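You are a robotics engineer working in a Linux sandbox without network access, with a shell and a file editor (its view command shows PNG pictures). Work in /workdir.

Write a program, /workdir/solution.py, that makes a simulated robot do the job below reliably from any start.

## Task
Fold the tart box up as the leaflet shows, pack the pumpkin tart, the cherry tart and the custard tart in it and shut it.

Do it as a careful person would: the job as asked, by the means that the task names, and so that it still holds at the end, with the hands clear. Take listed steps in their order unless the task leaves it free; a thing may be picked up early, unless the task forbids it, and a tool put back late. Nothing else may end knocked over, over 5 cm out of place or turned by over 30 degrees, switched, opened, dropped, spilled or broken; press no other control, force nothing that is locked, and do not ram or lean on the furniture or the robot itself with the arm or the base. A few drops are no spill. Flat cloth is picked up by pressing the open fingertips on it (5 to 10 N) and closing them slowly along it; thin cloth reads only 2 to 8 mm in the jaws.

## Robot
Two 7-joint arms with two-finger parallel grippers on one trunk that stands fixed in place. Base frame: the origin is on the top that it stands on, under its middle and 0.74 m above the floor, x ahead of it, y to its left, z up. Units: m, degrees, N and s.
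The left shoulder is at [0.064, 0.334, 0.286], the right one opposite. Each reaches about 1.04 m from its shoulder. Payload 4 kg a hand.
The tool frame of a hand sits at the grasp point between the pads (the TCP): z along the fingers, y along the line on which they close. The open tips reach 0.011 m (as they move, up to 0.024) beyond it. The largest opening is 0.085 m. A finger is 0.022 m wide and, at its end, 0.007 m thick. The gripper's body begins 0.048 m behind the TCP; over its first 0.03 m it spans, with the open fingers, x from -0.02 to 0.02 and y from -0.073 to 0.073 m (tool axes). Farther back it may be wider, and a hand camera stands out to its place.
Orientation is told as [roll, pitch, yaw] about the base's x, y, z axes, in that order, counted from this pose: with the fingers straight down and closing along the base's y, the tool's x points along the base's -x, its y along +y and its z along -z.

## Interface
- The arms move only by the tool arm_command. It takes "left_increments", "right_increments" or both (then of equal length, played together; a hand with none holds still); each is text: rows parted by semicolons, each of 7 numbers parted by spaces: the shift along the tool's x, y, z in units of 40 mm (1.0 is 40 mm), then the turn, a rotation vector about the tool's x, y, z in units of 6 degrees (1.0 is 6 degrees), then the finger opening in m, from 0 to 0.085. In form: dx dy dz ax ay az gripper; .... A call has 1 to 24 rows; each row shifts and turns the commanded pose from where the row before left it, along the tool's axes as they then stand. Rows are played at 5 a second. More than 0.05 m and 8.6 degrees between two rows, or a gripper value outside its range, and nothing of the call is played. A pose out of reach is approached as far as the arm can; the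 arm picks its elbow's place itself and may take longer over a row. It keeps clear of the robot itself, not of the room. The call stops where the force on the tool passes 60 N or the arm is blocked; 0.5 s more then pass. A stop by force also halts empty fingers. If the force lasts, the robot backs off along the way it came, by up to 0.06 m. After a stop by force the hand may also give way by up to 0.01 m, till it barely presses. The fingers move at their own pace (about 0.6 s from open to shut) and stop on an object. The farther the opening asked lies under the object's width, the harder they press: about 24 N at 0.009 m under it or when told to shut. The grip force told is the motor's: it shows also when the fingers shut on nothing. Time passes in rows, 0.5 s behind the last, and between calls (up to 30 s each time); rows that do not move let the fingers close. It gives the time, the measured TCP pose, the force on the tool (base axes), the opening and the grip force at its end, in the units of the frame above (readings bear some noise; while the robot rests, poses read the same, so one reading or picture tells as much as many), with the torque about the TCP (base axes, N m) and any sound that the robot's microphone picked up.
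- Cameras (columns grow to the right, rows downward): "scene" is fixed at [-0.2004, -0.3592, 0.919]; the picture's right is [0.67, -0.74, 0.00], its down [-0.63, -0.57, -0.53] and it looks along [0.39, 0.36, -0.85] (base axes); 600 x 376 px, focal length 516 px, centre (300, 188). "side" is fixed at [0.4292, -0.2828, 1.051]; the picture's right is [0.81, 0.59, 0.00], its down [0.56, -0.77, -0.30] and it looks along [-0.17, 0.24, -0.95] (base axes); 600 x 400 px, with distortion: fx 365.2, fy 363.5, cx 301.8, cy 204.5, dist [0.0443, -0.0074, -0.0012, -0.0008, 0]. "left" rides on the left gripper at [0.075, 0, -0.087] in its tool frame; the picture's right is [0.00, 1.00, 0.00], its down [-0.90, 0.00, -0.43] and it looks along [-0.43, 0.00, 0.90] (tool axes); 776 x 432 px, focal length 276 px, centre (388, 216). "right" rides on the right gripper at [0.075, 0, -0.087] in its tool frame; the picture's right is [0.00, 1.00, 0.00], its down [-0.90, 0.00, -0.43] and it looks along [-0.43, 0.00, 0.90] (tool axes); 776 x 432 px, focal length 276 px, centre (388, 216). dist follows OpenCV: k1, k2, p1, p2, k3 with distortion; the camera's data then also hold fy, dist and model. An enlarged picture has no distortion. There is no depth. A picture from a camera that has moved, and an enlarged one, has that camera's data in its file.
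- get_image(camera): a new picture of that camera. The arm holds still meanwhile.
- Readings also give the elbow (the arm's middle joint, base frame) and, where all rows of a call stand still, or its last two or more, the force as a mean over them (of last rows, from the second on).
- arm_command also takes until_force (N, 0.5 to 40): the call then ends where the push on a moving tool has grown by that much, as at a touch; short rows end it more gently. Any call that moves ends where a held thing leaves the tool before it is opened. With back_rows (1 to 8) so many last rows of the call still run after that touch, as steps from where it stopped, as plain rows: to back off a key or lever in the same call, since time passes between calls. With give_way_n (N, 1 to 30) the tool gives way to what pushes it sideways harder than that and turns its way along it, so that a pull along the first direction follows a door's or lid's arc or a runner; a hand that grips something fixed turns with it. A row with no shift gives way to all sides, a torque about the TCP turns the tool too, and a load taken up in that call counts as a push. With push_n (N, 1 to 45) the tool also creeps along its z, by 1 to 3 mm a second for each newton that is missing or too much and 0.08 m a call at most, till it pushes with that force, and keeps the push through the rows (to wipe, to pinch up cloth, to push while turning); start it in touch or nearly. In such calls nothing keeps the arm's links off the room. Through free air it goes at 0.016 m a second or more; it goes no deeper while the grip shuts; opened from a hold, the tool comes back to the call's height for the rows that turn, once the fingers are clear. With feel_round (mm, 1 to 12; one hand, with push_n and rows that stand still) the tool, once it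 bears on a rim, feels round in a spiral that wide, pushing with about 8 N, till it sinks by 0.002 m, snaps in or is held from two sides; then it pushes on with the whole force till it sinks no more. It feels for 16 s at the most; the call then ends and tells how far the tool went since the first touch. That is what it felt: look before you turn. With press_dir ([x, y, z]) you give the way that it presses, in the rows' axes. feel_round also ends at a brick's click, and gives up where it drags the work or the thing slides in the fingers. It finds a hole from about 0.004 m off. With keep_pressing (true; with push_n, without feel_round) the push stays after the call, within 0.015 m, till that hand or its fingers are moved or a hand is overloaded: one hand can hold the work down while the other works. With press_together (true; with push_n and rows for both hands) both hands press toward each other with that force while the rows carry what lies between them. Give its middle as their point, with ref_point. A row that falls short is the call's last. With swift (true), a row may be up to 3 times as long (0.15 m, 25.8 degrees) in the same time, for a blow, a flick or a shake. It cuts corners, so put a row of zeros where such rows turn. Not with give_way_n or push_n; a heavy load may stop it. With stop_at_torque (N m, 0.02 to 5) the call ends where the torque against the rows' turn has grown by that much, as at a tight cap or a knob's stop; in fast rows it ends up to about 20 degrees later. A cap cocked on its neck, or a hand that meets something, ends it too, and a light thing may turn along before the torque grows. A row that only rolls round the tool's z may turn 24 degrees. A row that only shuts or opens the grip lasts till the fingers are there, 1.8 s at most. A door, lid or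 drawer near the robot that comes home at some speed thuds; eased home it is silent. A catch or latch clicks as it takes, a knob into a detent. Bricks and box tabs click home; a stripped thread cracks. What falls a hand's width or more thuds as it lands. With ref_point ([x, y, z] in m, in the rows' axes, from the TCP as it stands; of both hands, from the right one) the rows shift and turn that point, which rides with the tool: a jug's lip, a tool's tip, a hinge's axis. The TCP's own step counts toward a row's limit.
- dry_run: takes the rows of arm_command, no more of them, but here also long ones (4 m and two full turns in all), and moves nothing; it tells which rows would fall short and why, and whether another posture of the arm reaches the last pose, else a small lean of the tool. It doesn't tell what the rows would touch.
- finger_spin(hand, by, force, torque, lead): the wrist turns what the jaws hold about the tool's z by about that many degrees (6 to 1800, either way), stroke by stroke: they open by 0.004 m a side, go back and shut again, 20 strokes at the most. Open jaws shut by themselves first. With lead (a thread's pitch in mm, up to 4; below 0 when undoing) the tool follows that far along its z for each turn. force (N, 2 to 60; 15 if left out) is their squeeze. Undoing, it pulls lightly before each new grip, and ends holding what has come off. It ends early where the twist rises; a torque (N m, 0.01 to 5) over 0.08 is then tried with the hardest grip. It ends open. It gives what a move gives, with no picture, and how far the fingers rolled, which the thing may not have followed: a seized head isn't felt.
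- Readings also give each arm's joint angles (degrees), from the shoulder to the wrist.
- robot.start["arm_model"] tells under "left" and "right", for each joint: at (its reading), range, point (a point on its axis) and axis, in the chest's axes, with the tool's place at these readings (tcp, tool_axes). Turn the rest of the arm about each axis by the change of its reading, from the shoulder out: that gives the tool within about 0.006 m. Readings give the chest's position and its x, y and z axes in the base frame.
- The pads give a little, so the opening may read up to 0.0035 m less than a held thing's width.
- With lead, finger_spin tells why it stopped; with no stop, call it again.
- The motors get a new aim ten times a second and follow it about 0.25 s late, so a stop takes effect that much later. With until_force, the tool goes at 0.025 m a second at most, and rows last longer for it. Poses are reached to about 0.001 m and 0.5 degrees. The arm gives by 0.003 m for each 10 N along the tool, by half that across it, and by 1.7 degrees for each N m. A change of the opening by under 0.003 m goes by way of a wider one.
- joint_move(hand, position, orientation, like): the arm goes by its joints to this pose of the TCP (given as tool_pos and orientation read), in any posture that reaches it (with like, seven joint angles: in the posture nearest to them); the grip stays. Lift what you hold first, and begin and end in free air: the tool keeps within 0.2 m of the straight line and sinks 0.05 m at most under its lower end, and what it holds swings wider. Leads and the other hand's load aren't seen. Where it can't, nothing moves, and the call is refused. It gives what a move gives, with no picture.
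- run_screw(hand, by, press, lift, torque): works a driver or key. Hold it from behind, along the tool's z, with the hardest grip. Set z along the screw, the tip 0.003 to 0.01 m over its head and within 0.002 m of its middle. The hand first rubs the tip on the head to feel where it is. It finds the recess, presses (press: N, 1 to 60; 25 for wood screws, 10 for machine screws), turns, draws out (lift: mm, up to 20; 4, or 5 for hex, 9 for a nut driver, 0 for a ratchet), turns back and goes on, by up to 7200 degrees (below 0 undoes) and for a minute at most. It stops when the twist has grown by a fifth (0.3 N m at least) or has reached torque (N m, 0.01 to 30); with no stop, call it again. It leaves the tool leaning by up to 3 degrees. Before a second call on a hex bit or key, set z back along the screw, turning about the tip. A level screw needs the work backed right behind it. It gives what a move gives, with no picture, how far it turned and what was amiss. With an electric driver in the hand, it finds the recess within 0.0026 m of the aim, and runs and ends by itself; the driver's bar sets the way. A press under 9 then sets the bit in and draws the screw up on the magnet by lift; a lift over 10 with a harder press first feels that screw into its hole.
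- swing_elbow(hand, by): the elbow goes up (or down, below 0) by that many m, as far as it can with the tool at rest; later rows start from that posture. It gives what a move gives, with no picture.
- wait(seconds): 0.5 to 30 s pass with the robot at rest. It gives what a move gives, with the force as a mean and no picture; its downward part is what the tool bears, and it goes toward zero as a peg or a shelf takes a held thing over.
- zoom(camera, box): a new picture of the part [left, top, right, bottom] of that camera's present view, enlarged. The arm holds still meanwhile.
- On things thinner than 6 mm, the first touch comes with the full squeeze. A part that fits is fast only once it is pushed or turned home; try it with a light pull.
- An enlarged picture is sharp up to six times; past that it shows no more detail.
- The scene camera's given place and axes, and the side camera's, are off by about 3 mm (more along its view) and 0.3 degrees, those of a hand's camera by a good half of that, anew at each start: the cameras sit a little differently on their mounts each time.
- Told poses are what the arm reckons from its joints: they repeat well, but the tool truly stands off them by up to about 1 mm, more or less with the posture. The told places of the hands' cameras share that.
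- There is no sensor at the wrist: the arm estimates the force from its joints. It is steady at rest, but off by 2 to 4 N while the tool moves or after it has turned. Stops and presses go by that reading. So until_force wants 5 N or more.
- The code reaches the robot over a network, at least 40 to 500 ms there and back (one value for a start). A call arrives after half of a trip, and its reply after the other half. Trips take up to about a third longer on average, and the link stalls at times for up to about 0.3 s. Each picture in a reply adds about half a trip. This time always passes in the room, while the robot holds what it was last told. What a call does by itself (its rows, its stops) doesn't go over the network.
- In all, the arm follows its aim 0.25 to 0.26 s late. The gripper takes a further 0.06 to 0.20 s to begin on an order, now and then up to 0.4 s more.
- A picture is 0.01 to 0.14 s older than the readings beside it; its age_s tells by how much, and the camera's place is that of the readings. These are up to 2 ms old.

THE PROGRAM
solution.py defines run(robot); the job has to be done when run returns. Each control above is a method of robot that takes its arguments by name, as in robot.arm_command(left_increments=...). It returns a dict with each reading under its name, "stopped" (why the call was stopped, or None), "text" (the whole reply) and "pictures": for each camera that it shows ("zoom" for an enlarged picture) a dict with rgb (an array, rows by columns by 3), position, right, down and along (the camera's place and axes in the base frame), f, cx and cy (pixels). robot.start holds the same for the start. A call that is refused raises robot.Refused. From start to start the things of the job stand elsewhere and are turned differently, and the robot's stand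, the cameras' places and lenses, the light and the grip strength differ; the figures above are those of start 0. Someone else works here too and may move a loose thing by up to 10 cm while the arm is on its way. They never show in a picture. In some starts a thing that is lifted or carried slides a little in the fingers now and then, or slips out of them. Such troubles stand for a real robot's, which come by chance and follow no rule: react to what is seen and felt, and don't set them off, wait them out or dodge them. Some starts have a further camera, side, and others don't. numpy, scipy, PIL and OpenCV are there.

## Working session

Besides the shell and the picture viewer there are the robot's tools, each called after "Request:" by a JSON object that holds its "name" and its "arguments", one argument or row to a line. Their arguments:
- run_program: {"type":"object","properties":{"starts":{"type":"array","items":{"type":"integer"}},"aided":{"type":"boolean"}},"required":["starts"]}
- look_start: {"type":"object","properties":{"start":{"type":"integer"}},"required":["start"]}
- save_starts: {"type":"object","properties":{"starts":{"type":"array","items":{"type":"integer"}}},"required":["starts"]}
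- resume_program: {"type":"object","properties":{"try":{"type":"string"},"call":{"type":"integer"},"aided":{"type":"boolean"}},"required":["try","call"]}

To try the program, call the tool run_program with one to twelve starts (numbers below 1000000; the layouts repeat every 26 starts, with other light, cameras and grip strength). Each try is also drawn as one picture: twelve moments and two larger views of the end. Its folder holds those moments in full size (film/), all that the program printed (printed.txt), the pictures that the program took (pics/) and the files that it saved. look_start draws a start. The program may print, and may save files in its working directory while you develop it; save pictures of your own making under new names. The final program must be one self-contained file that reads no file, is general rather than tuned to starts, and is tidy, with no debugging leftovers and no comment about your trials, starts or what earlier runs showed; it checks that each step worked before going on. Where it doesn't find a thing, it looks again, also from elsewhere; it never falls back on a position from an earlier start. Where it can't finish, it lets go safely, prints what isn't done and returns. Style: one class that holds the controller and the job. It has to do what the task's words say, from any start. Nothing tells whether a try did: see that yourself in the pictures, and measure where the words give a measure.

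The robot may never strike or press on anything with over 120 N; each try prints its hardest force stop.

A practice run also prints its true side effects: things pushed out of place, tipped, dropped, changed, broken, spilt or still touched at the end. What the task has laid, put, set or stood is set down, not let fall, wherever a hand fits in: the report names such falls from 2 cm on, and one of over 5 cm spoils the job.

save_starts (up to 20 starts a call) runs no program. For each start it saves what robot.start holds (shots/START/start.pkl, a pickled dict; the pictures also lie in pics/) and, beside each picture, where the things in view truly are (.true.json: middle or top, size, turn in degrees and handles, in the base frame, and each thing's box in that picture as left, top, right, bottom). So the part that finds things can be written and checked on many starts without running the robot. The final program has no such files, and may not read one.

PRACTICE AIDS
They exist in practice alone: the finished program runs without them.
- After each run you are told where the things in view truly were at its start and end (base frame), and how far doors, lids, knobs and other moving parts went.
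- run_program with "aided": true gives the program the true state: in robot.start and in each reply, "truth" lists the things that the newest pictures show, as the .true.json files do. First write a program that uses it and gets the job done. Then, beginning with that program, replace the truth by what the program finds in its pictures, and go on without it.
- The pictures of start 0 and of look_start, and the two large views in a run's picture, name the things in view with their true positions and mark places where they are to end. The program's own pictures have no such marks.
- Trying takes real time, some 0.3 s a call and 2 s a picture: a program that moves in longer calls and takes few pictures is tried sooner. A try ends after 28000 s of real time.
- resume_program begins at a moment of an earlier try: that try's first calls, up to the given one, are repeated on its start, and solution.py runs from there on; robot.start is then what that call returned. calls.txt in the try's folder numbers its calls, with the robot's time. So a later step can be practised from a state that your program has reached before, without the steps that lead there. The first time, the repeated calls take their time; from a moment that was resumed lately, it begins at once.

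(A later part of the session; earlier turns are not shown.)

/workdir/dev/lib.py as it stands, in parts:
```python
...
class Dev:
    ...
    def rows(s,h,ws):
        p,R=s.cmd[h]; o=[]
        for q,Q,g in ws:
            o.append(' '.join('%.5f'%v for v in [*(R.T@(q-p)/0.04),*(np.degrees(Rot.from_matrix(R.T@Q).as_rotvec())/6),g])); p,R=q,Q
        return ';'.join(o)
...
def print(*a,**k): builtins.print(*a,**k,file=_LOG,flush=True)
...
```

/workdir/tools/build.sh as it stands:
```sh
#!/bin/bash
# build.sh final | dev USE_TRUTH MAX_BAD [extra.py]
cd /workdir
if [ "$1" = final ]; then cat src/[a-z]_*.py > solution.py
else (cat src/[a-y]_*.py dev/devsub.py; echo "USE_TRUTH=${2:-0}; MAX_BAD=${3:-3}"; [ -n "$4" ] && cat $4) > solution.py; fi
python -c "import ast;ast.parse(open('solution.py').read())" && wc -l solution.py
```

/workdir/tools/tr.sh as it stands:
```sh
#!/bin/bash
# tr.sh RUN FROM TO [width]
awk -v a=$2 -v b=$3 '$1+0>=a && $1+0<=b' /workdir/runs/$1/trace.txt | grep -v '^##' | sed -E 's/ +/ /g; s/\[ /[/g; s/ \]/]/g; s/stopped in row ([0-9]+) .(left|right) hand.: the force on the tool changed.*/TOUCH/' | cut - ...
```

```bash
cd /workdir; tools/tr.sh 064_start55 189 218 150; echo; tools/tr.sh 064_start60 414 424 200; tools/tr.sh 064_start76 374 396 170;  tools/tr.sh 064_start77 68 71 260; grep -h "true.*w+=8\|true.*w-=8" runs/064*/log.txt | cut -c1-150
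```

```text
189 t416 travel l [-39.3 43.3 165.6] F[0.5 -2.6 -3.2] g0.0 el12 q-17 r [36.8 -148.6 104.9] F[-1.4 -0.4 -0.8] g0.0 el28 q13 
190 t418 travel l [-32.8 47.8 143.9] F[0.2 -1.6 -6.8] g0.0 el18 q-13 r [9.9 -182. 69.2] F[-1.8 -1.7 1.6] g0.0 el44 q19 
191 t421 travel l [-29.8 54.9 113.3] F[0.4 -1.8 -5.1] g0.0 el4 q5 r [9.9 -181.9 69.3] F[-2.2 -0.5 0.4] g0.0 el44 q19 
192 t425 travel l [-25.1 49.9 73.6] F[0.5 -0.1 -1.7] g0.0 el43 q22 r [9.9 -181.9 69.3] F[-2.3 0.1 -0.3] g0.0 el44 q19 
195 t428 hold_down l [-25.5 49.8 10.2] F[0.2 -0.4 -1.3] g0.0 el36 q14 
196 t430 feel_down<hold_down l [-25.2 49.5 4.2] F[-0.2 1.1 3.1] g0.0 el34 q13 TOUCH
197 t431 hold_down l [-25.2 49.1 2.5] F[3.7 13.9 41.7] g0.0 el30 q11 
200 t434 fold r [10. -181.1 5.8] F[-1.8 -2.2 0.1] g0.0 el42 q15 
201 t436 feel_down<feel_table r [9.7 -181.3 -0.6] F[0.2 1.1 2.] g0.0 el41 q14 TOUCH
202 t439 fold r [10.4 -146.5 42.1] F[-3.4 -7. 11.] g0.0 el51 q19 
203 t440 fold r [10.6 -181.8 5.6] F[0.7 -0.4 2.1] g0.0 el45 q16 
204 t443 fold r [11. -134.5 34.2] F[2.4 -2.2 3.3] g0.0 el51 q19 
205 t446 fold r [10.9 -60.7 46.1] F[-1.1 3.2 7.2] g0.0 el54 q20 
206 t450 fold r [11.6 -67. 41.5] F[-0. 2.2 5.3] g40.3 el20 q-5 
207 t451 fold r [11.3 -56.5 32.] F[-0.1 -1.6 7.7] g44.8 el20 q-4 
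208 t453 fold r [11.9 -59.7 22.2] F[-0.3 0.3 4.2] g39.9 el19 q-4 stopped in row 2 (right hand): the held thing left the tool; the commanded pose is no
209 t454 fold r [11.8 -59.6 17.9] F[2.2 0.8 3.6] g37.1 el20 q-4 
210 t456 fold r [10.1 -63.2 6.5] F[0.6 -0.6 4.8] g42.0 el20 q-4 stopped in row 3 (right hand): the held thing left the tool; the commanded pose is now
211 t457 fold r [10.3 -63.3 7.7] F[-1.5 -4. 5.4] g42.3 el19 q-4 
212 t460 fold r [10.1 -71.7 6.9] F[-2.2 0.7 0.5] g42.3 el20 q-4 
213 t466 set_grip<fold r [10.4 -71. 7.3] F[-0.3 -1.8 3.2] g42.0 el20 q-4 
214 t468 fold r [10.9 -74.1 55.] F[-1.3 -2.1 1.1] g2.8 el19 q-5 
215 t470 lift_hands<look l [-27.3 47.3 140.3] F[0.8 0.5 -0.6] g0.0 el31 q26 r [10.3 -72.6 195.6] F[2.1 1.4 0.6] g2.8 el18 q-6 
218 t478 travel<travel_alone l [29.6 -0.7 294.2] F[-0.5 -1.8 -4.6] g0.0 el5 q11 r [-77.8 -293.2 232.2] F[-0. 0.7 0.5] g2.8 el4 q14 

414 t810 travel<travel_alone l [20.9 491.7 284.7] F[-1.5 -1.2 2.7] g30.1 el46 q26 r [-23.5 -63.3 292.7] F[-0.2 -0.3 -0.5] g0.0 el28 q21 stopped in row 4 (left hand): the arm was blocked (upper arm on 
415 t811 travel<travel_alone l [19.9 491.7 283.5] F[-2.5 -0.4 2.2] g30.1 el46 q25 r [-25.6 -67. 292.9] F[-0.4 -0.1 0.8] g0.0 el28 q21 stopped in row 2 (left hand): the arm was blocked (upper arm on so
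416 t812 travel<travel_alone l [17.9 490.2 282.8] F[-1.3 -1.5 1.7] g30.1 el45 q25 r [-28.8 -72.8 294.3] F[-0.6 -0.1 -0.5] g0.0 el31 q20 stopped in row 2 (left hand): the arm was blocked (upper arm on 
417 t813 travel<travel_alone l [17.1 489.8 282.2] F[-0.7 -0.7 2.2] g30.1 el45 q25 r [-31.4 -77. 294.6] F[-0.1 -0.8 -1.2] g0.0 el33 q20 stopped in row 2 (left hand): the arm was blocked (upper arm on s
418 t814 travel<travel_alone l [16.2 489.9 280.7] F[-2.4 -2.2 3.] g30.1 el45 q25 r [-32.7 -79.6 296.3] F[-0.5 -0.4 -0.6] g0.0 el35 q20 stopped in row 2 (left hand): the arm was blocked (upper arm on s
419 t815 travel<travel_alone l [14.5 488.7 280.2] F[-2.6 -2.1 1.] g30.1 el45 q24 r [-35.5 -84.1 296.2] F[-1.1 0.4 0.3] g0.0 el35 q19 stopped in row 2 (left hand): the arm was blocked (upper arm on som
420 t816 travel<travel_alone l [13. 488.3 278.7] F[-2.6 -1.6 1.7] g30.1 el44 q24 r [-36.9 -85.9 296.6] F[-1.4 -0.5 -0.5] g0.0 el36 q19 stopped in row 2 (left hand): the arm was blocked (upper arm on s
421 t818 travel<travel_alone l [11.8 487.3 278.] F[-3.3 -2.2 1.7] g30.1 el44 q24 r [-38.5 -89.8 297.] F[-1.3 0.2 -0.6] g0.0 el38 q19 stopped in row 2 (left hand): the arm was blocked (upper arm on som
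422 t819 travel<travel_alone l [10.5 487. 277.3] F[-2.4 -2.4 3.5] g30.1 el45 q24 r [-40.3 -91.8 298.5] F[-0.9 -0.1 -0.7] g0.0 el38 q19 stopped in row 2 (left hand): the arm was blocked (upper arm on s
423 t820 lift_hands<look l [10.2 488.1 287.7] F[-2.5 -2.4 1.1] g30.1 el45 q24 stopped in row 1 (left hand): the arm was blocked (upper arm on something outside); the commanded pose is now the measured
424 t821 lift_hands<look l [10.3 487.5 288.6] F[-3.4 -1.8 0.9] g30.1 el45 q24 
374 t659 set_grip<set_tart l [-42.3 23. 8.7] F[-0.2 1. 0.] g62.0 el20 q9 
375 t662 lift_hands<look l [-42. 24.3 291.2] F[-0.8 0.4 0.2] g62.0 el10 q20 
378 t665 travel<travel_alone l [92.2 66.8 206.9] F[0.1 -1.5 -0.5] g71.9 el77 q71 r [-118.9 -196.1 320.8] F[1.9 2.1 6.4] g0.0 el59 q23 
379 t666 raise_elbows<travel l [92.5 66.7 207.9] F[-2. -0.7 0.2] g71.9 el40 q60 left hand out of reach, approached as far as the arm can: row 1
380 t668 travel<travel_alone l [226.3 110.1 121.6] F[-0.8 1.6 -0.4] g71.9 el152 q108 r [-118.7 -196.1 320.7] F[2.2 1.9 6.2] g0.0 el59 q23 
381 t670 raise_elbows<travel l [226.6 109.9 122.3] F[-0.7 1.9 -0.3] g71.9 el69 q131 left hand out of reach, approached as far as the arm can: row 1
382 t671 travel<travel_alone l [280.2 126.4 87.9] F[-1.5 2.3 1.9] g71.9 el101 q135 r [-118.9 -196.1 320.8] F[1.9 1. 6.7] g0.0 el59 q23 
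383 t673 raise_elbows<travel l [280.1 126.4 88.1] F[-1.7 1.3 0.2] g71.9 el73 q144 left hand out of reach, approached as far as the arm can: row 1
385 t674 take_tart<pack l [280.7 125. 32.1] F[-1.1 2.7 1.3] g71.9 el98 q146 
386 t676 feel_down<take_tart l [280.7 124.4 9.9] F[-0.6 -1.1 2.3] g72.5 el90 q152 TOUCH
387 t677 take_tart<pack l [280.8 125.2 17.4] F[0.3 -1.5 -3.2] g71.9 el99 q148 
388 t679 set_grip<take_tart l [280.7 125. 12.4] F[1.7 -2.2 -0.8] g52.1 el100 q148 
389 t683 carry<set_tart l [84.1 -19.2 52.3] F[0.5 -0.9 -2.9] g52.1 el351 q93 left hand out of reach, approached as far as the arm can: row 14 (row 14: joint 1 at its end 
390 t684 feel_down<let_go l [86.3 -19.4 45.1] F[-1.3 -0.1 0.3] g52.1 el350 q94 left hand out of reach, approached as far as the arm can: row 1 (row 1: joint 1 at its end 
391 t685 set_grip<let_go l [86.2 -19.3 48.5] F[-2.7 0.4 1.4] g66.3 el350 q94 
392 t686 lift_hands<let_go l [86.7 -19.4 74.7] F[0.4 -1.5 -0.2] g66.3 el347 q91 
393 t688 lift_hands<look l [86.7 -19. 290.8] F[0.4 -1.6 0.3] g66.3 el308 q68 
394 t694 jump<unwind l [86.8 -19.3 290.6] F[0.5 -1.3 1.2] g66.3 el6 q-1 
68 t172 pause<fold l [-77.8 -0.9 20.2] F[-8.2 -0.7 -0.6] g0.0 el89 q30 r [55.3 -0.6 4.2] F[-1.7 -3.4 46.6] g0.0 el32 q12 
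69 t174 fold l [-130.7 -0.2 34.8] F[-0.3 -0.5 -1.9] g0.0 el94 q32 
70 t178 lift_hands<look l [-130.8 -0.1 148.6] F[1.4 1.5 -2.8] g0.0 el185 q69 r [46.9 -1.3 135.6] F[-0. 0.7 0.] g0.0 el13 q7 left hand out of reach, approached as far as the arm can: row 5 (row 5: the arm would meet the other arm; short by 0.009 m and 0.0 degre
71 t179 set_grip<let_go l [-129.9 0.4 148.4] F[0.4 -0.3 -3.5] g14.0 el186 q69 
[514 t989]   look mv[ -5.2 -22.2   2.6] err[15.7  8.7 -0.7] s+=4 fe+=9 fe-=-6 rim=4 inner=-6 w-=-7 flap=-8 a0.51 d2.6 m18 n28 w2 UNSURE | true lid=67 
[517 t998]   look mv[ -5.2 -22.1   2.5] err[ 3.5 12.6 -0.3] fe-=-4 front=5 rim=4 inner=-6 back=-3 a0.49 d1.4 m26 n25 w3 UNSURE | true back=91 lid=67 w
[519 t1004]   look mv[ -5.3 -22.3   2.5] err[0.6 0.1 0.4] fe+=7 rim=4 inner=-6 a0.62 d1.2 m90 n24 w4  | true back=91 lid=67 w+=86 w-=86 
[418 t719]   look mv[-4.1 25.7 -0.6] err[ -0.8 -11.6   0.3] s-=7 fe-=-11 front=4 inner=3 lid=5 flap=-7 a0.75 d1.6 m53 n19 w2  | true lid=67 w+=86 w-=8
[453 t877]   look mv[ 4.7 20.8  3.7] err[ 0.5 -0.  -0.3] fe+=-9 fe-=-6 rim=-3 a0.84 d1.1 m90 n23 w2  | true lid=66 w+=86 w-=86 
[420 t799]   look mv[ 13.1 -22.9   0.1] err[ 2.7 -4.5 -0.4] s+=4 fe+=8 front=3 rim=-6 inner=4 lid=-6 a0.86 d2.2 m62 n21 w2  | true lid=68 w+=86 w-=86 
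[355 t701]   look mv[-21.7  11.7   1. ] err[ 9.7 -5.5  0.1] s-=5 fe+=-7 fe-=-7 front=4 flap=-4 a0.77 d1.5 m76 n19 w2  | true lid=66 w+=86 w-=86 
```

```bash
cd /workdir; cat tools/t_front.py; python - <<'E'
import glob,re
for d in sorted(glob.glob('runs/064*')):
    L=open(d+'/trace.txt').read().split('\n'); cur=''; rows=[]
    for l in L:
        if 'STEP' in l: cur=l.split('STEP the ')[1]
        if cur=='front wall' and re.match(r'\d+ t\d+ (set_grip<)?fold ',l):
            m=re.search(r'\[(.*?)\] F\[(.*?)\] g([\d.]+)',l); p=[float(x) for x in m.group(1).split()]; F=[float(x) for x in m.group(2).split()]
            rows.append(f'{p[1]:.1f},{p[2]:.0f} F{F[1]:.0f},{F[2]:.0f} g{float(m.group(3)):.0f}'+'!'*('left the' in l))
        if cur=='front wall' and ' look' in l and rows==[]: e=l.split('err')[1].split(']')[0]
    print(d[-2:],e,' | '.join(rows[4:]))
E
ls runs/064_start55/pics | tr '\n' ' ' | cut -c1-50; ls runs/064_start55/film
```

```text
import pickle,glob,sys
N=[('side',1),('side',-1),('front ear',1),('front ear',-1),'front','rim','inner']
for run in sorted(sum((glob.glob('/workdir/runs/'+a+'*') for a in sys.argv[1:]),[])):
    try: R=pickle.load(open(run+'/recs.pkl','rb'))
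    except Exception: continue
    cur={}; out=[]; last=None
    for r in R:
        cur.update(r['tf'])
        if r['step']=='the front wall':
            t=tuple(round(cur.get(n,-1)) for n in N)
            if last is None or max(abs(a-b) for a,b in zip(t,last))>3: out.append(f"{r['views'][0]['n']}:"+','.join(map(str,t)))
            last=t
    print(run[-7:],' '.join(out))
53 [ 1.2 -0.2  0.2 -60.4,48 F1,10 g0 | -67.7,43 F0,9 g40 | -56.6,33 F-2,13 g45 | -60.8,20 F-5,12 g37 | -59.2,18 F-1,-1 g38! | -60.5,8 F2,3 g37 | -73.6,6 F-1,1 g9 | -71.1,7 F2,2 g30 | -72.2,55 F1,2 g0
55 [-0.4  0.6 -0.  -60.7,46 F3,7 g0 | -67.0,42 F2,5 g40 | -56.5,32 F-2,8 g45 | -59.7,22 F0,4 g40! | -59.6,18 F1,4 g37 | -63.2,6 F-1,5 g42! | -63.3,8 F-4,5 g42 | -71.7,7 F1,0 g42 | -71.0,7 F-2,3 g42 | -74.1,55 F-2,1 g3
58 [-0.2  0.6 -0.  -61.0,46 F-0,7 g0 | -67.6,43 F2,4 g40 | -56.5,34 F-3,10 g45 | -59.8,26 F-3,1 g38! | -59.7,21 F-6,12 g39 | -65.2,9 F-11,14 g26 | -73.7,6 F-5,6 g9 | -73.6,8 F2,0 g30 | -70.7,54 F2,-1 g0
59 [-0.9 -0.2  0.  -63.7,46 F1,8 g0 | -68.1,42 F4,9 g40 | -57.0,32 F3,7 g45 | -60.5,23 F3,1 g36! | -59.3,19 F3,-1 g38! | -59.7,18 F2,3 g38 | -61.2,7 F4,2 g34! | -61.3,6 F3,5 g34 | -73.5,6 F4,4 g9 | -73.4,7 F5,-1 g30 | -72.9,54 F4,0 g0
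60 [ 0.3 -0.3 -0.2 -60.2,47 F-1,9 g0 | -66.4,43 F1,9 g40 | -56.1,35 F-6,15 g46 | -59.4,24 F-2,4 g42! | -59.2,17 F-0,6 g37 | -61.5,6 F0,7 g34 | -73.2,4 F-0,7 g9 | -72.3,4 F1,0 g30 | -73.4,52 F1,0 g0
74 [ 0.6  0.1 -0.  -62.7,46 F0,8 g0 | -68.6,41 F2,6 g41 | -56.9,29 F-1,2 g44 | -59.4,17 F-2,3 g38 | -61.6,6 F-1,3 g34 | -74.0,5 F-1,2 g9 | -72.7,5 F0,-1 g30 | -73.2,54 F-0,-1 g0
76 [-0.7 -0.3  0.1 -61.1,46 F-1,7 g0 | -67.4,41 F0,6 g40 | -56.9,31 F-5,8 g44 | -58.8,20 F-0,3 g40! | -60.2,17 F2,4 g37 | -62.1,5 F1,2 g34 | -74.1,5 F-3,1 g9 | -74.1,5 F-1,-0 g30 | -74.2,54 F-1,0 g0
77 [-1.   1.1  0.2 -61.6,46 F-1,7 g0 | -67.4,42 F1,5 g40 | -57.0,32 F-4,9 g45 | -59.9,20 F-1,0 g37! | -59.9,17 F-2,3 g37 | -61.8,5 F0,0 g34 | -74.0,4 F-5,2 g9 | -73.8,5 F-0,-1 g30 | -73.0,54 F1,0 g0
000_left.json 000_left.png 000_right.json 000_righ
00_0s.png
01_57s.png
02_88s.png
03_115s.png
04_160s.png
05_202s.png
06_280s.png
07_350s.png
08_434s.png
09_541s.png
10_712s.png
11_841s.png
```

```bash
cd /workdir; cat tools/res.sh dev/res.py dev/g2.py; grep -n "STEP the front" -A3 runs/064_start55/log.txt | cut -c1-170 | head -5
```

```text
#!/bin/bash
# res.sh USE_TRUTH extra.py
cd /workdir; cat dev/res.py $2 > /tmp/extra.py; tools/build.sh dev $1 3 /tmp/extra.py


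def boot(robot, run, n, hold=None):
    """Dev at call n of an earlier run."""
    root = '/workdir/runs/' + run
    start = pickle.load(open(f'/workdir/shots/{int(run.split("start")[-1]) % 26}/start.pkl', 'rb'))
    if 'arm_model' not in robot.start: robot.start['arm_model'] = start['arm_model']
    P = Dev(robot); P.n = n
    P.__dict__.update(pickle.load(open(root + '/map.pkl', 'rb')))
    rec = [r for r in pickle.load(open(root + '/recs.pkl', 'rb')) if r['views'][-1]['n'] <= n][-1]
    P.pose = rec['tp'] if rec['tp'] is not None else rec['pose']; P.folds = {**rec['folds'], **rec['tf']}; P.tarts = rec['tarts']
    P.chart_rests()
    for h in HANDS:
        if P.aim[h].grip < 2: P.aim[h] = P.aim[h]._replace(grip=0.0)
    return P


def tell(P, hand, tag='', names=None):
    T = {t['name'].replace('tart box ', ''): t for t in P.state.get('truth') or []}
    m = P.measured(hand)
    P.log(tag, in_box(fingertips(m), P.pose), 'F', P.reading(hand, 'force') @ yawed(P.pose[2]), 'g%.1f' % m.grip,
          fl({TN[n]: float(t['now']) for n, t in T.items() if n in TN}, names), (true_pose(T) - P.pose) @ yawed(P.pose[2]) if 'tart box' in T else '')
def which(robot):
    for run, call, *rest in POINTS:
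        line = [l for l in open(f'/workdir/runs/{run}/calls.txt') if l.split()[0] == str(call)][0]
        if abs(float(line.split()[1]) - robot.start['time']) < 0.16: return (run, call, *rest)
POINTS = [('055_start28', 184, 'right', 0), ('055_start29', 204, 'right', 0), ('055_start34', 196, 'left', 1), ('055_start43', 198, 'left', 1),
          ('055_start48', 219, 'right', 1), ('055_start31', 157, 'right', 0)]
def run(robot):
    RUN, CALL, hand, w = which(robot)
    P = boot(robot, RUN, CALL); P.holder = OTHER[hand]
    N = ['front', 'rim', 'inner', ('side', 1), ('front ear', 1), ('front ear', -1)]
    play = P.play
    def played(hand, places, *a, **k):
        r = play(hand, places, *a, **k); tell(P, hand, '', N); return r
    P.play = played
    P.check = lambda least: tell(P, hand, 'end', N) or True
    step = P.front_step()
    try: P.log(step.method(hand, step.ways[w].detail))
    except Trouble as e: P.log('TROUBLE', e)
44:[188 t411] STEP the front wall
45-[188 t411]   way right 2 16 slack 17
46-[194 t425]   look mv[ 0.1 -0.5  0. ] err[-0.6  0.7 -0. ]  a0.88 d1.0 m126 n1 w1   
47-[199 t431]   look mv[ 0.6 -1.1 -0.1] err[-0.4  0.6 -0. ]  a0.85 d1.1 m94 n1 w1   
```

```bash
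cd /workdir; ls; wc -l src/*; cat src/a_head.py src/b_ctl.py
```

```text
__pycache__
data
dev
last
pics
runs
shots
solution.py
src
start0
tools
  340 src/a_head.py
  163 src/b_ctl.py
  276 src/c_plan.py
  322 src/d_see.py
  167 src/e_look.py
  454 src/f_job.py
    2 src/z_run.py
 1724 total
"""Folds the tart box, packs the pumpkin, cherry and custard tarts in it and shuts it.

Lengths are in mm and angles in degrees; metres appear only in the robot's own calls.
The box frame lies under the middle of the box's floor: X points to a side wall, Y to
the lid, Z up. A box pose is (x, y, yaw) in the robot's base frame.
"""
import contextlib
import functools
import itertools
import re
from collections import namedtuple

import cv2
import numpy as np
from scipy import ndimage, sparse, spatial
from scipy.sparse import csgraph
from scipy.spatial.transform import Rotation

HANDS = ('left', 'right')
OTHER = {'left': 'right', 'right': 'left'}
UP = np.array([0.0, 0.0, 1.0])

# ---------------------------------------------------------------- the robot
FINGERS_DOWN = np.diag([-1.0, 1.0, -1.0])
UPPER_ARM, FOREARM, WRIST = 421.0, 314.0, 309.0
TABLE_HEIGHT, FREE_HEIGHT = 740.0, 75.0
LEAST_SLACK, AMPLE_SLACK = -5.0, 25.0
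MAST = ((0, 0, 0), (0, 0, 60), 44), ((35, 0, 80), (-60, 0, 150), 40), ((-25, 0, 120), (-110, 0, 800), 32)
MAST_AT_ELBOW = np.array([-72.0, 0.0, 500.0])

# ---------------------------------------------------------------- the things
CARD = 3.0
TART_RADIUS, TART_TOP = 26.5, 17.0
BOARD_HEIGHT, BOARD_OUTLINE = 10.0, [(-130, -65), (130, -65), (130, 65), (-130, 65)]
BOARD_POINTS = np.array(list(itertools.product(range(-125, 126, 10), range(-60, 61, 10), [BOARD_HEIGHT])))
# Each tart's filling: the range of its hue in Lab, and the least depth of its colour.
FILLINGS = {'pumpkin': (44, 64, 0.55), 'cherry': (15, 44, 0.4), 'custard': (74, 110, 0.42)}
TARTS = tuple(FILLINGS)
TART_GRIP = 48.0
# How far the hand is sent past a card's edge to grip it by friction; the arm gives about 2 N for each mm.
EDGE_PRESS = 10.5
# Where the tarts go in the box frame, and the way that the hand faces there.
TART_SLOTS = (42, 21, 0), (-42, 21, 0), (0, -26, -90)
SIDE_NAMES = {1: 'right', -1: 'left'}


def mirrored(name, parent, corners):
    """A panel on the +X side and its twin on the -X side."""
    return {(name, s): (parent if isinstance(parent, str) else (parent[0], s), [(s * x, y) for x, y in corners])
            for s in (1, -1)}


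# Each panel: its parent and its outline in the flat blank, beginning with its crease.
PANELS = {
    'floor': (None, [(-84, -76.5), (84, -76.5), (84, 76.5), (-84, 76.5)]),
    **mirrored('side', 'floor', [(84, 73.4), (84, -73.4), (125.2, -73.4), (125.2, 73.4)]),
    **mirrored('front ear', ('side',), [(123.3, -73.4), (87.2, -73.4), (87.2, -126.5), (113.3, -126.5),
                                        (123.3, -106.5)]),
    **mirrored('back ear', ('side',), [(123.3, 73.4), (87.2, 73.4), (87.2, 121.5), (113.3, 121.5), (123.3, 101.5)]),
    'front': ('floor', [(-85.5, -76.5), (85.5, -76.5), (85.5, -117.8), (-85.5, -117.8)]),
    'rim': ('front', [(-81.5, -117.8), (81.5, -117.8), (81.5, -124.5), (-81.5, -124.5)]),
    'inner': ('rim', [(-81.5, -124.5), (81.5, -124.5), (78.5, -164), (-78.5, -164)]),
    'back': ('floor', [(-84, 76.5), (84, 76.5), (84, 117.4), (-84, 117.4)]),
    'lid': ('back', [(-79.6, 117.4), (79.6, 117.4), (79.6, 260.3), (-79.6, 260.3)]),
    **mirrored('wing', 'lid', [(79.6, 255), (79.6, 124), (88, 125.7), (100, 138), (112.3, 159), (112.3, 241.5)]),
    'flap': ('lid', [(-74.8, 260.3), (74.8, 260.3), (62.7, 293.4), (-62.7, 293.4)]),
}
CREASES = [name for name in PANELS if name != 'floor']
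SLOTS = [[(s * 28, -72), (s * 65, -72), (s * 65, -67.5), (s * 28, -67.5)] for s in (1, -1)]
TABS = (28, 65)

# The map of the table top: its corner in the base frame, its cell and its shape.
MAP_CORNER, MAP_CELL, MAP_SHAPE = np.array([-240.0, -780.0]), 3.0, (340, 520)
MAP_POINTS = np.dstack([*(MAP_CORNER[:, None, None] + MAP_CELL * np.indices(MAP_SHAPE)), np.zeros(MAP_SHAPE)])

# A hand's place: the TCP, the tool's axes as columns, and the finger opening.
Place = namedtuple('Place', 'point axes grip')
# A picture: colours, where the robot hides nothing, and the camera's data.
View = namedtuple('View', 'hand colour clear origin axes focal centre')
# Edge samples as one view shows them: their index, base-frame point, pixel, outward image normal,
# pixels per mm, and the width in pixels of the card's dark cut face beyond them.
Edges = namedtuple('Edges', 'index point pixel across scale band')
# The box as fitted to views: how much their edges speak for it, the share of its edges that they show, the
# uncertainty of its pose in mm, its pose and its folds.
Fit = namedtuple('Fit', 'score agreement doubt pose folds')
# One way to do a step: the working hand's key places in the box frame (the first is its hover), the choices
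# of key places for the other hand, what the step's method needs to know, and the most slack that each hand has this way.
Way = namedtuple('Way', 'keys helps detail hands', defaults=(dict.fromkeys(HANDS, AMPLE_SLACK),))
# A step of the job: the folds that it should leave, the least that will do, its ways, the force that holds the card
# down, its method, and the tart that it fetches.
Step = namedtuple('Step', 'name folds least ways force method tart', defaults=(None,))


class Trouble(Exception):
    """A step did not come off."""


def unit(v):
    v = np.asarray(v, float)
    return v / np.maximum(np.linalg.norm(v, axis=-1, keepdims=True), 1e-9)


def wrap(angle):
    return (np.asarray(angle) + 180.0) % 360.0 - 180.0


def heading(angle):
    """The level unit vector at this angle."""
    a = np.radians(angle)
    return np.stack([np.cos(a), np.sin(a), np.zeros_like(a)], -1)


def bearing(v):
    return np.degrees(np.arctan2(v[..., 1], v[..., 0]))


def turn(axis, angle):
    return Rotation.from_rotvec(np.multiply.outer(np.radians(angle), axis)).as_matrix()


def dot(a, b):
    return np.einsum('...i,...i', a, b)


def yawed(angle):
    ahead = heading(angle)
    return np.stack([ahead, heading(np.add(angle, 90)), np.broadcast_to(UP, ahead.shape)], -1)


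def placed(points, pose):
    """Box-frame points in the base frame; with many poses, one set for each."""
    pose = np.asarray(pose, float)
    shift = pose * (1, 1, 0)
    return np.asarray(points, float) @ yawed(pose[..., 2]).swapaxes(-1, -2) + (
        shift[..., None, :] if pose.ndim > 1 else shift)


def in_base(place, pose):
    """A hand's box-frame place in the base frame; with many poses, one for each."""
    spin = yawed(pose[..., 2])
    return Place(spin @ place.point + pose * (1, 1, 0), spin @ place.axes, place.grip)


def stacked(places):
    return Place(np.array([one.point for one in places]), np.array([one.axes for one in places]),
                 max(one.grip for one in places))


def in_box(points, pose):
    """Base-frame points in the box frame."""
    return (np.asarray(points, float) - pose * np.array([1, 1, 0])) @ yawed(pose[2])


def along_outline(corners, step):
    """Points along a convex outline, and the outward normal at each."""
    corners = np.array([(x, y, 0.0) for x, y in corners])
    points, normals = [], []
    for a, b in zip(corners, np.roll(corners, -1, 0)):
        count = max(1, int(round(np.linalg.norm(b - a) / step)))
        normal = unit(np.cross(b - a, UP))
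        normal *= np.sign(normal @ (a - corners.mean(0)))
        points += [a + (b - a) * (i + 0.5) / count for i in range(count)]
        normals += [normal] * count
    return np.array(points), np.array(normals)


@functools.lru_cache(None)
def half_planes(corners):
    middles, normals = along_outline(corners, 1e6)
    return normals[:, :2].T, (middles * normals).sum(1)


def outside_by(corners, points):
    """How far points lie outside a convex outline (below 0: inside)."""
    normals, offsets = half_planes(tuple(corners))
    return (points[..., :2] @ normals - offsets).max(-1)


def segment_gap(a, b, c, d):
    """The least distance between the segments ab and cd."""
    u, v, w = b - a, d - c, a - c
    uu, uv, vv, uw, vw = dot(u, u), dot(u, v), dot(v, v), dot(u, w), dot(v, w)
    s = np.clip((uv * vw - vv * uw) / np.maximum(uu * vv - uv * uv, 1e-6), 0, 1)
    t = np.clip((uv * s + vw) / np.maximum(vv, 1e-6), 0, 1)
    s = np.clip((uv * t - uw) / np.maximum(uu, 1e-6), 0, 1)
    return np.linalg.norm(w + s[..., None] * u - t[..., None] * v, axis=-1)


def tip_length(grip):
    """How far the fingertips reach beyond the TCP at this opening."""
    return np.sqrt(57.05 ** 2 - (grip / 2 - 5) ** 2) - 32


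def tips_at(x, y, z, facing, lean=(0, 0), grip=0.0):
    """Fingertips at a point, the camera toward `facing`, the wrist shifted by the slope `lean`."""
    down = unit([-lean[0], -lean[1], -1])
    ahead = heading(facing)
    ahead = unit(ahead - down * (ahead @ down))
    axes = np.column_stack([ahead, np.cross(down, ahead), down])
    return Place(np.array([x, y, z], float) - down * tip_length(grip), axes, grip)


def fingertips(place):
    return place.point + place.axes[:, 2] * tip_length(place.grip)


def raised(place, by):
    return place._replace(point=place.point + UP * by)


def panel_frames(folds):
    """For each panel the turn and shift that take it from the flat blank to its place."""
    frames = {'floor': (np.eye(3), np.zeros(3))}
    for name in CREASES:
        pivot, axis = CREASE_LINES[name]
        spin, shift = frames[PANELS[name][0]]
        fold = turn(axis, folds[name])
        frames[name] = (spin @ fold, shift + spin @ (pivot - fold @ pivot))
    return frames


def crease_line(name):
    middles, normals = along_outline(PANELS[name][1], 1e6)
    return middles[0] + UP * CARD / 2, np.cross(-normals[0], UP)


CREASE_LINES = {name: crease_line(name) for name in CREASES}


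def edge_samples():
    """Points on the panels' edges: panel, point, outward normal, and the crease there (-1: a cut edge)."""
    names, rows = list(PANELS), []
    for index, (name, (parent, corners)) in enumerate(PANELS.items()):
        for point, normal in zip(*along_outline(corners, 5.0)):
            beyond = [other for other in names if outside_by(PANELS[other][1], point + 0.7 * normal) < 0]
            if name == 'inner' and normal[1] < -0.9 and TABS[0] - 3 < abs(point[0]) < TABS[1] + 3:
                continue
            if not beyond:
                rows.append((index, point, normal, -1))
            elif beyond[0] == parent or PANELS[beyond[0]][0] == name:
                rows.append((index, point, normal, CREASES.index(name if beyond[0] == parent else beyond[0])))
    for corners in SLOTS:
        rows += [(0, point, -normal, -1) for point, normal in zip(*along_outline(corners, 5.0))]
    return [np.array(column) for column in zip(*rows)]


EDGE_PANEL, EDGE_POINT, EDGE_NORMAL, EDGE_CREASE = edge_samples()


def lineage(name):
    return [] if name == 'floor' else [name] + lineage(PANELS[name][0])


# CARRIES[panel, crease]: the panel moves when this crease folds.
CARRIES = np.array([[crease in lineage(name) for crease in CREASES] for name in PANELS])


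def card_points(folds, step=20.0, filled=False):
    """Points on the card in the box frame: along the panels' edges, or all over them."""
    frames, points = panel_frames(folds), []
    for name, (_, corners) in PANELS.items():
        flat = np.vstack([along_outline(corners, step)[0], [(x, y, 0) for x, y in corners]])
        if filled:
            low, high = flat.min(0), flat.max(0)
            grid = np.array(list(itertools.product(np.arange(low[0], high[0], step), np.arange(low[1], high[1], step),
                                                   [0.0])))
            flat = np.vstack([flat, grid[outside_by(corners, grid) < -5]])
        points.append((flat + UP * CARD / 2) @ frames[name][0].T + frames[name][1])
    return np.vstack(points)


def card_above(folds, height):
    """The points of the card above a height, made ready for distance queries."""
    points = card_points(folds, 12, filled=True)
    return spatial.KDTree(np.vstack([points[points[:, 2] > height], 2000 * UP]))


def lid_point(back, lid, along, inward=0.0):
    """(Y, Z) of a point `along` the lid from its crease and `inward` of its face."""
    a, b = np.radians([back, back + lid])
    return (76.5 + 40.9 * np.cos(a) + along * np.cos(b) - inward * np.sin(b),
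            1.5 + 40.9 * np.sin(a) + along * np.sin(b) + inward * np.cos(b))


def hand_blocks(grip):
    """The gripper as blocks (low corner, high corner) in its tool frame; the last ones are its cameras."""
    half, tip = grip / 2, tip_length(grip)
    finger = [((-11.5, half, tip - 38), (11.5, half + 8, tip)),
              ((-13, half, tip - 50), (13, half + 14, tip - 8)),
              ((-19, half * 0.75, tip - 56), (19, half + 22, tip - 38)),
              ((-20, 0, -90), (20, 58 + half / 3, -53)),
              ((-19, half * 0.55, -60), (19, 36 + half * 0.9, tip - 52))]
    twin = [((x0, -y1, z0), (x1, -y0, z1)) for (x0, y0, z0), (x1, y1, z1) in finger]
    return np.array(finger + twin + [((-58, -44, -170), (38, 44, -84)), ((30, -18, -120), (100, 18, -84)),
                                     ((28, -49, -164), (80, 49, -120))], float)


def hand_balls(place):
    """The gripper and the wrist as balls: their middles for each of the places, and their radii."""
    half, tip = place.grip / 2, tip_length(place.grip)
    pairs = [(0, half + 2, tip - 12, 13), (0, half + 4, tip - 34, 19), (0, half * 0.6 + 20, -42, 24),
             (0, half / 3 + 40, -66, 26), (54, 26, -150, 29)]
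    balls = np.array([(x, s * y, z, radius) for x, y, z, radius in pairs for s in (1, -1)] + [
        (-36, 0, -100, 25), (50, 0, -101, 22), (79, 0, -101, 23), (0, 0, -100, 43),
        *[(0, 0, z, 46) for z in np.linspace(-150, -WRIST, 4)]])
    return place.point[..., None, :] + balls[:, :3] @ place.axes.swapaxes(-1, -2), balls[:, 3]


def hands_apart(one, two):
    """The gap between two hands."""
    (a, a_radius), (b, b_radius) = hand_balls(one), hand_balls(two)
    gaps = np.linalg.norm(a[..., :, None, :] - b[..., None, :, :], axis=-1) - a_radius[:, None] - b_radius
    return gaps.min((-1, -2))


def best_of(fits):
    return max(fits, key=lambda fit: fit.score)


def signed_distance(free, cell):
    """For each cell the distance to the nearest cell that is not free; below 0 within those."""
    return (np.where(free, ndimage.distance_transform_edt(free) - 0.5,
                     0.5 - ndimage.distance_transform_edt(~free)) * cell).astype(np.float32)


def on_map(values, points, coarseness=1):
    """The values that a map of the table top, or of the room above it, has at these points."""
    cells = ((points - (*MAP_CORNER, 0)) / (coarseness * MAP_CELL) + 0.5).astype(int)[..., :values.ndim]
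    return values.take(np.ravel_multi_index(np.moveaxis(cells, -1, 0), values.shape, mode='clip'))


def near_points(points, radius):
    """The cells of the map within a radius of any of the points."""
    mask = np.zeros(MAP_SHAPE, np.uint8)
    for point in points:
        row, column = np.round((point[:2] - MAP_CORNER) / MAP_CELL).astype(int).tolist()
        cv2.circle(mask, (column, row), round(radius / MAP_CELL), 1, -1)
    return mask > 0


class TartBoxPacker:
    """The controller and the job."""

    def __init__(self, robot):
        self.robot = robot
        self.state = dict(robot.start)
        chest = np.array(self.state['chest position'])
        self.shoulder = {hand: (chest + np.array(robot.start['arm_model'][hand]['point'][0]) * (1, 1, 0)) * 1000
                         for hand in HANDS}
        self.aim = {hand: self.measured(hand) for hand in HANDS}
        self.loaded, self.holder = False, None
        self.mount_error = np.zeros(12)
        self.mount_information = np.diag(np.tile([2.0, 2.0, 4.0, 0.2, 0.2, 0.2], 2) ** -2.0)
        self.card_tint = {hand: np.array([0.01, 0.17]) for hand in HANDS}
        self.pose = self.board = self.free = self.table = self.room = None
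        self.folds = dict.fromkeys(CREASES, 0.0)
        self.tarts, self.plan, self.rests, self.elbow_room = {}, {}, {}, {}
        self.packed, self.tried = [], []

    # ================================================================ moving

    def call(self, name, **arguments):
        reply = getattr(self.robot, name)(**arguments)
        before = self.holder and fingertips(self.measured(self.holder))
        self.state.update(reply)
        if self.holder:
            # The card creeps along with the finger that holds it down.
            self.pose = self.pose + (fingertips(self.measured(self.holder)) - before) * (1, 1, 0)
        return reply

    def reading(self, hand, name):
        return np.array(self.state[f'{hand}_{name}'], float)

    def measured(self, hand):
        axes = Rotation.from_euler('xyz', self.reading(hand, 'orientation'), degrees=True).as_matrix() @ FINGERS_DOWN
        return Place(self.reading(hand, 'tool_pos') * 1000, axes,
                     float(np.clip(self.reading(hand, 'grip_width') * 1000, 0, 85)))

    def resync(self, *hands):
        """Takes the measured pose for the commanded one, as it is in free air and after a stop."""
        for hand in hands:
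            self.aim[hand] = self.measured(hand)._replace(grip=self.aim[hand].grip)

    def cut_into_rows(self, paths, step):
        """The places after each row, for paths of equal length that are played together."""
        rows, last = {hand: [] for hand in paths}, dict(self.aim)
        for goals in zip(*paths.values()):
            goals = dict(zip(paths, goals))
            shift = {hand: goals[hand].point - last[hand].point for hand in paths}
            spin = {hand: Rotation.from_matrix(last[hand].axes.T @ goals[hand].axes).as_rotvec() for hand in paths}
            count = 1 + int(max(max(np.linalg.norm(shift[hand]) / step, np.degrees(np.linalg.norm(spin[hand])) / 8.5)
                                for hand in paths))
            for hand, share in itertools.product(paths, np.arange(1, count + 1) / count):
                rows[hand].append(Place(last[hand].point + share * shift[hand],
                                        last[hand].axes @ Rotation.from_rotvec(share * spin[hand]).as_matrix(),
                                        goals[hand].grip))
            last = goals
        return rows

    def increments(self, hand, places):
        text = []
        for before, after in zip([self.aim[hand]] + places, places):
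            numbers = [*(after.point - before.point) @ before.axes / 40,
                       *Rotation.from_matrix(before.axes.T @ after.axes).as_rotvec(degrees=True) / 6, after.grip / 1000]
            text.append(' '.join(f'{number:.5f}' for number in numbers))
        return ';'.join(text)

    def move(self, paths, step=40.0, **options):
        """Plays a base-frame path for each given hand; tells whether a touch ended it."""
        rows, restarts = self.cut_into_rows(paths, step), 0
        if self.holder in paths:
            self.holder = None
        while any(rows.values()):
            twists = {hand: self.joint_slack(hand, stacked([self.aim[hand]] + rows[hand][:24]))[1] for hand in rows}
            turned = {hand: np.maximum.accumulate(np.abs(wrap(twist[1:] - twist[0]))) for hand, twist in twists.items()}
            count = max(1, min((angles < (180 if self.holder else 70)).sum() for angles in turned.values()))
            reply = self.call('arm_command', **options,
                              **{f'{hand}_increments': self.increments(hand, rows[hand][:count]) for hand in rows})
            stop, short = reply['stopped'] or '', 'out of reach' in reply['text']
            last_row = re.search(r'stopped in row (\d+)', reply['text'])
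            played = int(last_row.group(1)) if last_row else count
            self.aim.update({hand: rows[hand][:played][-1] for hand in rows})
            if stop or short or 'push_n' in options:
                self.resync(*rows)
            if 'as much as was asked' in stop:
                return True
            unhindered = 'blocked' in stop and all(np.linalg.norm(self.reading(hand, 'force')) < 8 for hand in rows)
            if (unhindered or 'left the tool' in stop and not self.loaded) and restarts < 8:
                rows = self.cut_into_rows({hand: rows[hand][played - 1:] for hand in rows}, step)
                restarts += 1
            elif stop or short:
                raise Trouble(stop or 'a place was out of reach')
            else:
                rows = {hand: rows[hand][count:] for hand in rows}
                self.raise_elbows(hand for hand in rows if turned[hand][count - 1] > 15 and not self.holder)
        return False

    def raise_elbows(self, hands):
        """Swings these arms' elbows up again where the turning of the hand has made them sag sideways."""
        for hand in hands:
            if np.linalg.norm(self.reading(hand, 'elbow') * 1000 - self.arm_line(hand, self.aim[hand])[1]) > 60:
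                self.call('swing_elbow', hand=hand, by=0.3)

    def play(self, hand, places, step=40.0, **options):
        """Plays one hand's path, given in the box frame."""
        return self.move({hand: [in_base(place, self.pose) for place in places]}, step, **options)

    def pause(self, seconds):
        self.call('wait', seconds=seconds)

    def set_grip(self, hand, grip):
        """Opens or shuts the fingers in place, and gives their opening."""
        self.move({hand: [self.aim[hand]._replace(grip=grip)] * 3})
        return self.measured(hand).grip

    def feel_down(self, hand, depth, force):
        """Lowers a hand till it touches; gives the height of its fingertips, or None without a touch."""
        if self.move({hand: [raised(self.aim[hand], -depth)]}, until_force=force):
            return fingertips(self.measured(hand))[2]
        return None

    def hold_down(self, hand, place, force):
        """Presses the shut fingers on the card at a box-frame place, and leaves them pressing."""
        self.play(hand, [raised(place, 8)], 20)
        height = self.feel_down(hand, 18, 9)
        if height is None or abs(height - CARD) > 4:
            raise Trouble('the holding finger did not land on the card')
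        self.move({hand: [self.aim[hand]] * 3}, push_n=force, keep_pressing=True)
        self.holder = hand

    def lift_hands(self, *hands, height=FREE_HEIGHT):
        """Lifts the fingertips straight up into free air, and on toward a height as far as there is room."""
        def lifted(place, level):
            return raised(place, max(level - fingertips(place)[2], 0))

        def slack(hand, place):
            return min(self.hand_slack(hand, place), self.robot_apart(hand, place, goals[OTHER[hand]]))

        goals = {hand: lifted(self.aim[hand], FREE_HEIGHT * (hand in hands)) for hand in HANDS}
        least = {hand: min(slack(hand, goals[hand]) - 5, 0) for hand in hands}
        for level, hand in itertools.product(np.arange(height, FREE_HEIGHT, -10)[::-1], hands):
            if slack(hand, lifted(goals[hand], level)) > least[hand]:
                goals[hand] = lifted(goals[hand], level)
        self.move({hand: [goals[hand]] for hand in hands if goals[hand].point[2] > self.aim[hand].point[2] + 1}, 35)
        self.resync(*hands)

    def unwind(self, hand):
        """Gives a lifted arm its plain posture again if its first and third joints have wound against each other."""
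        if abs(self.reading(hand, 'joint angles')[2]) > 45 and fingertips(self.aim[hand])[2] > 180:
            with contextlib.suppress(self.robot.Refused):
                self.jump(hand, self.aim[hand])

    def jump(self, hand, place):
        """Goes to a base-frame place by the joints, into the posture with the elbow up."""
        side = 1 if hand == 'left' else -1
        swing = bearing(place.point - self.shoulder[hand])
        like = [-side * swing, 0, 0, 95, 0, 80, -side * wrap(bearing(place.axes[:, 0]) - swing)]
        reply = self.call('joint_move', hand=hand, position=(place.point / 1000).tolist(), like=list(map(float, like)),
                          orientation=Rotation.from_matrix(place.axes @ FINGERS_DOWN).as_euler('xyz', True).tolist())
        self.resync(hand)
        if reply['stopped']:
            raise Trouble(reply['stopped'])
```

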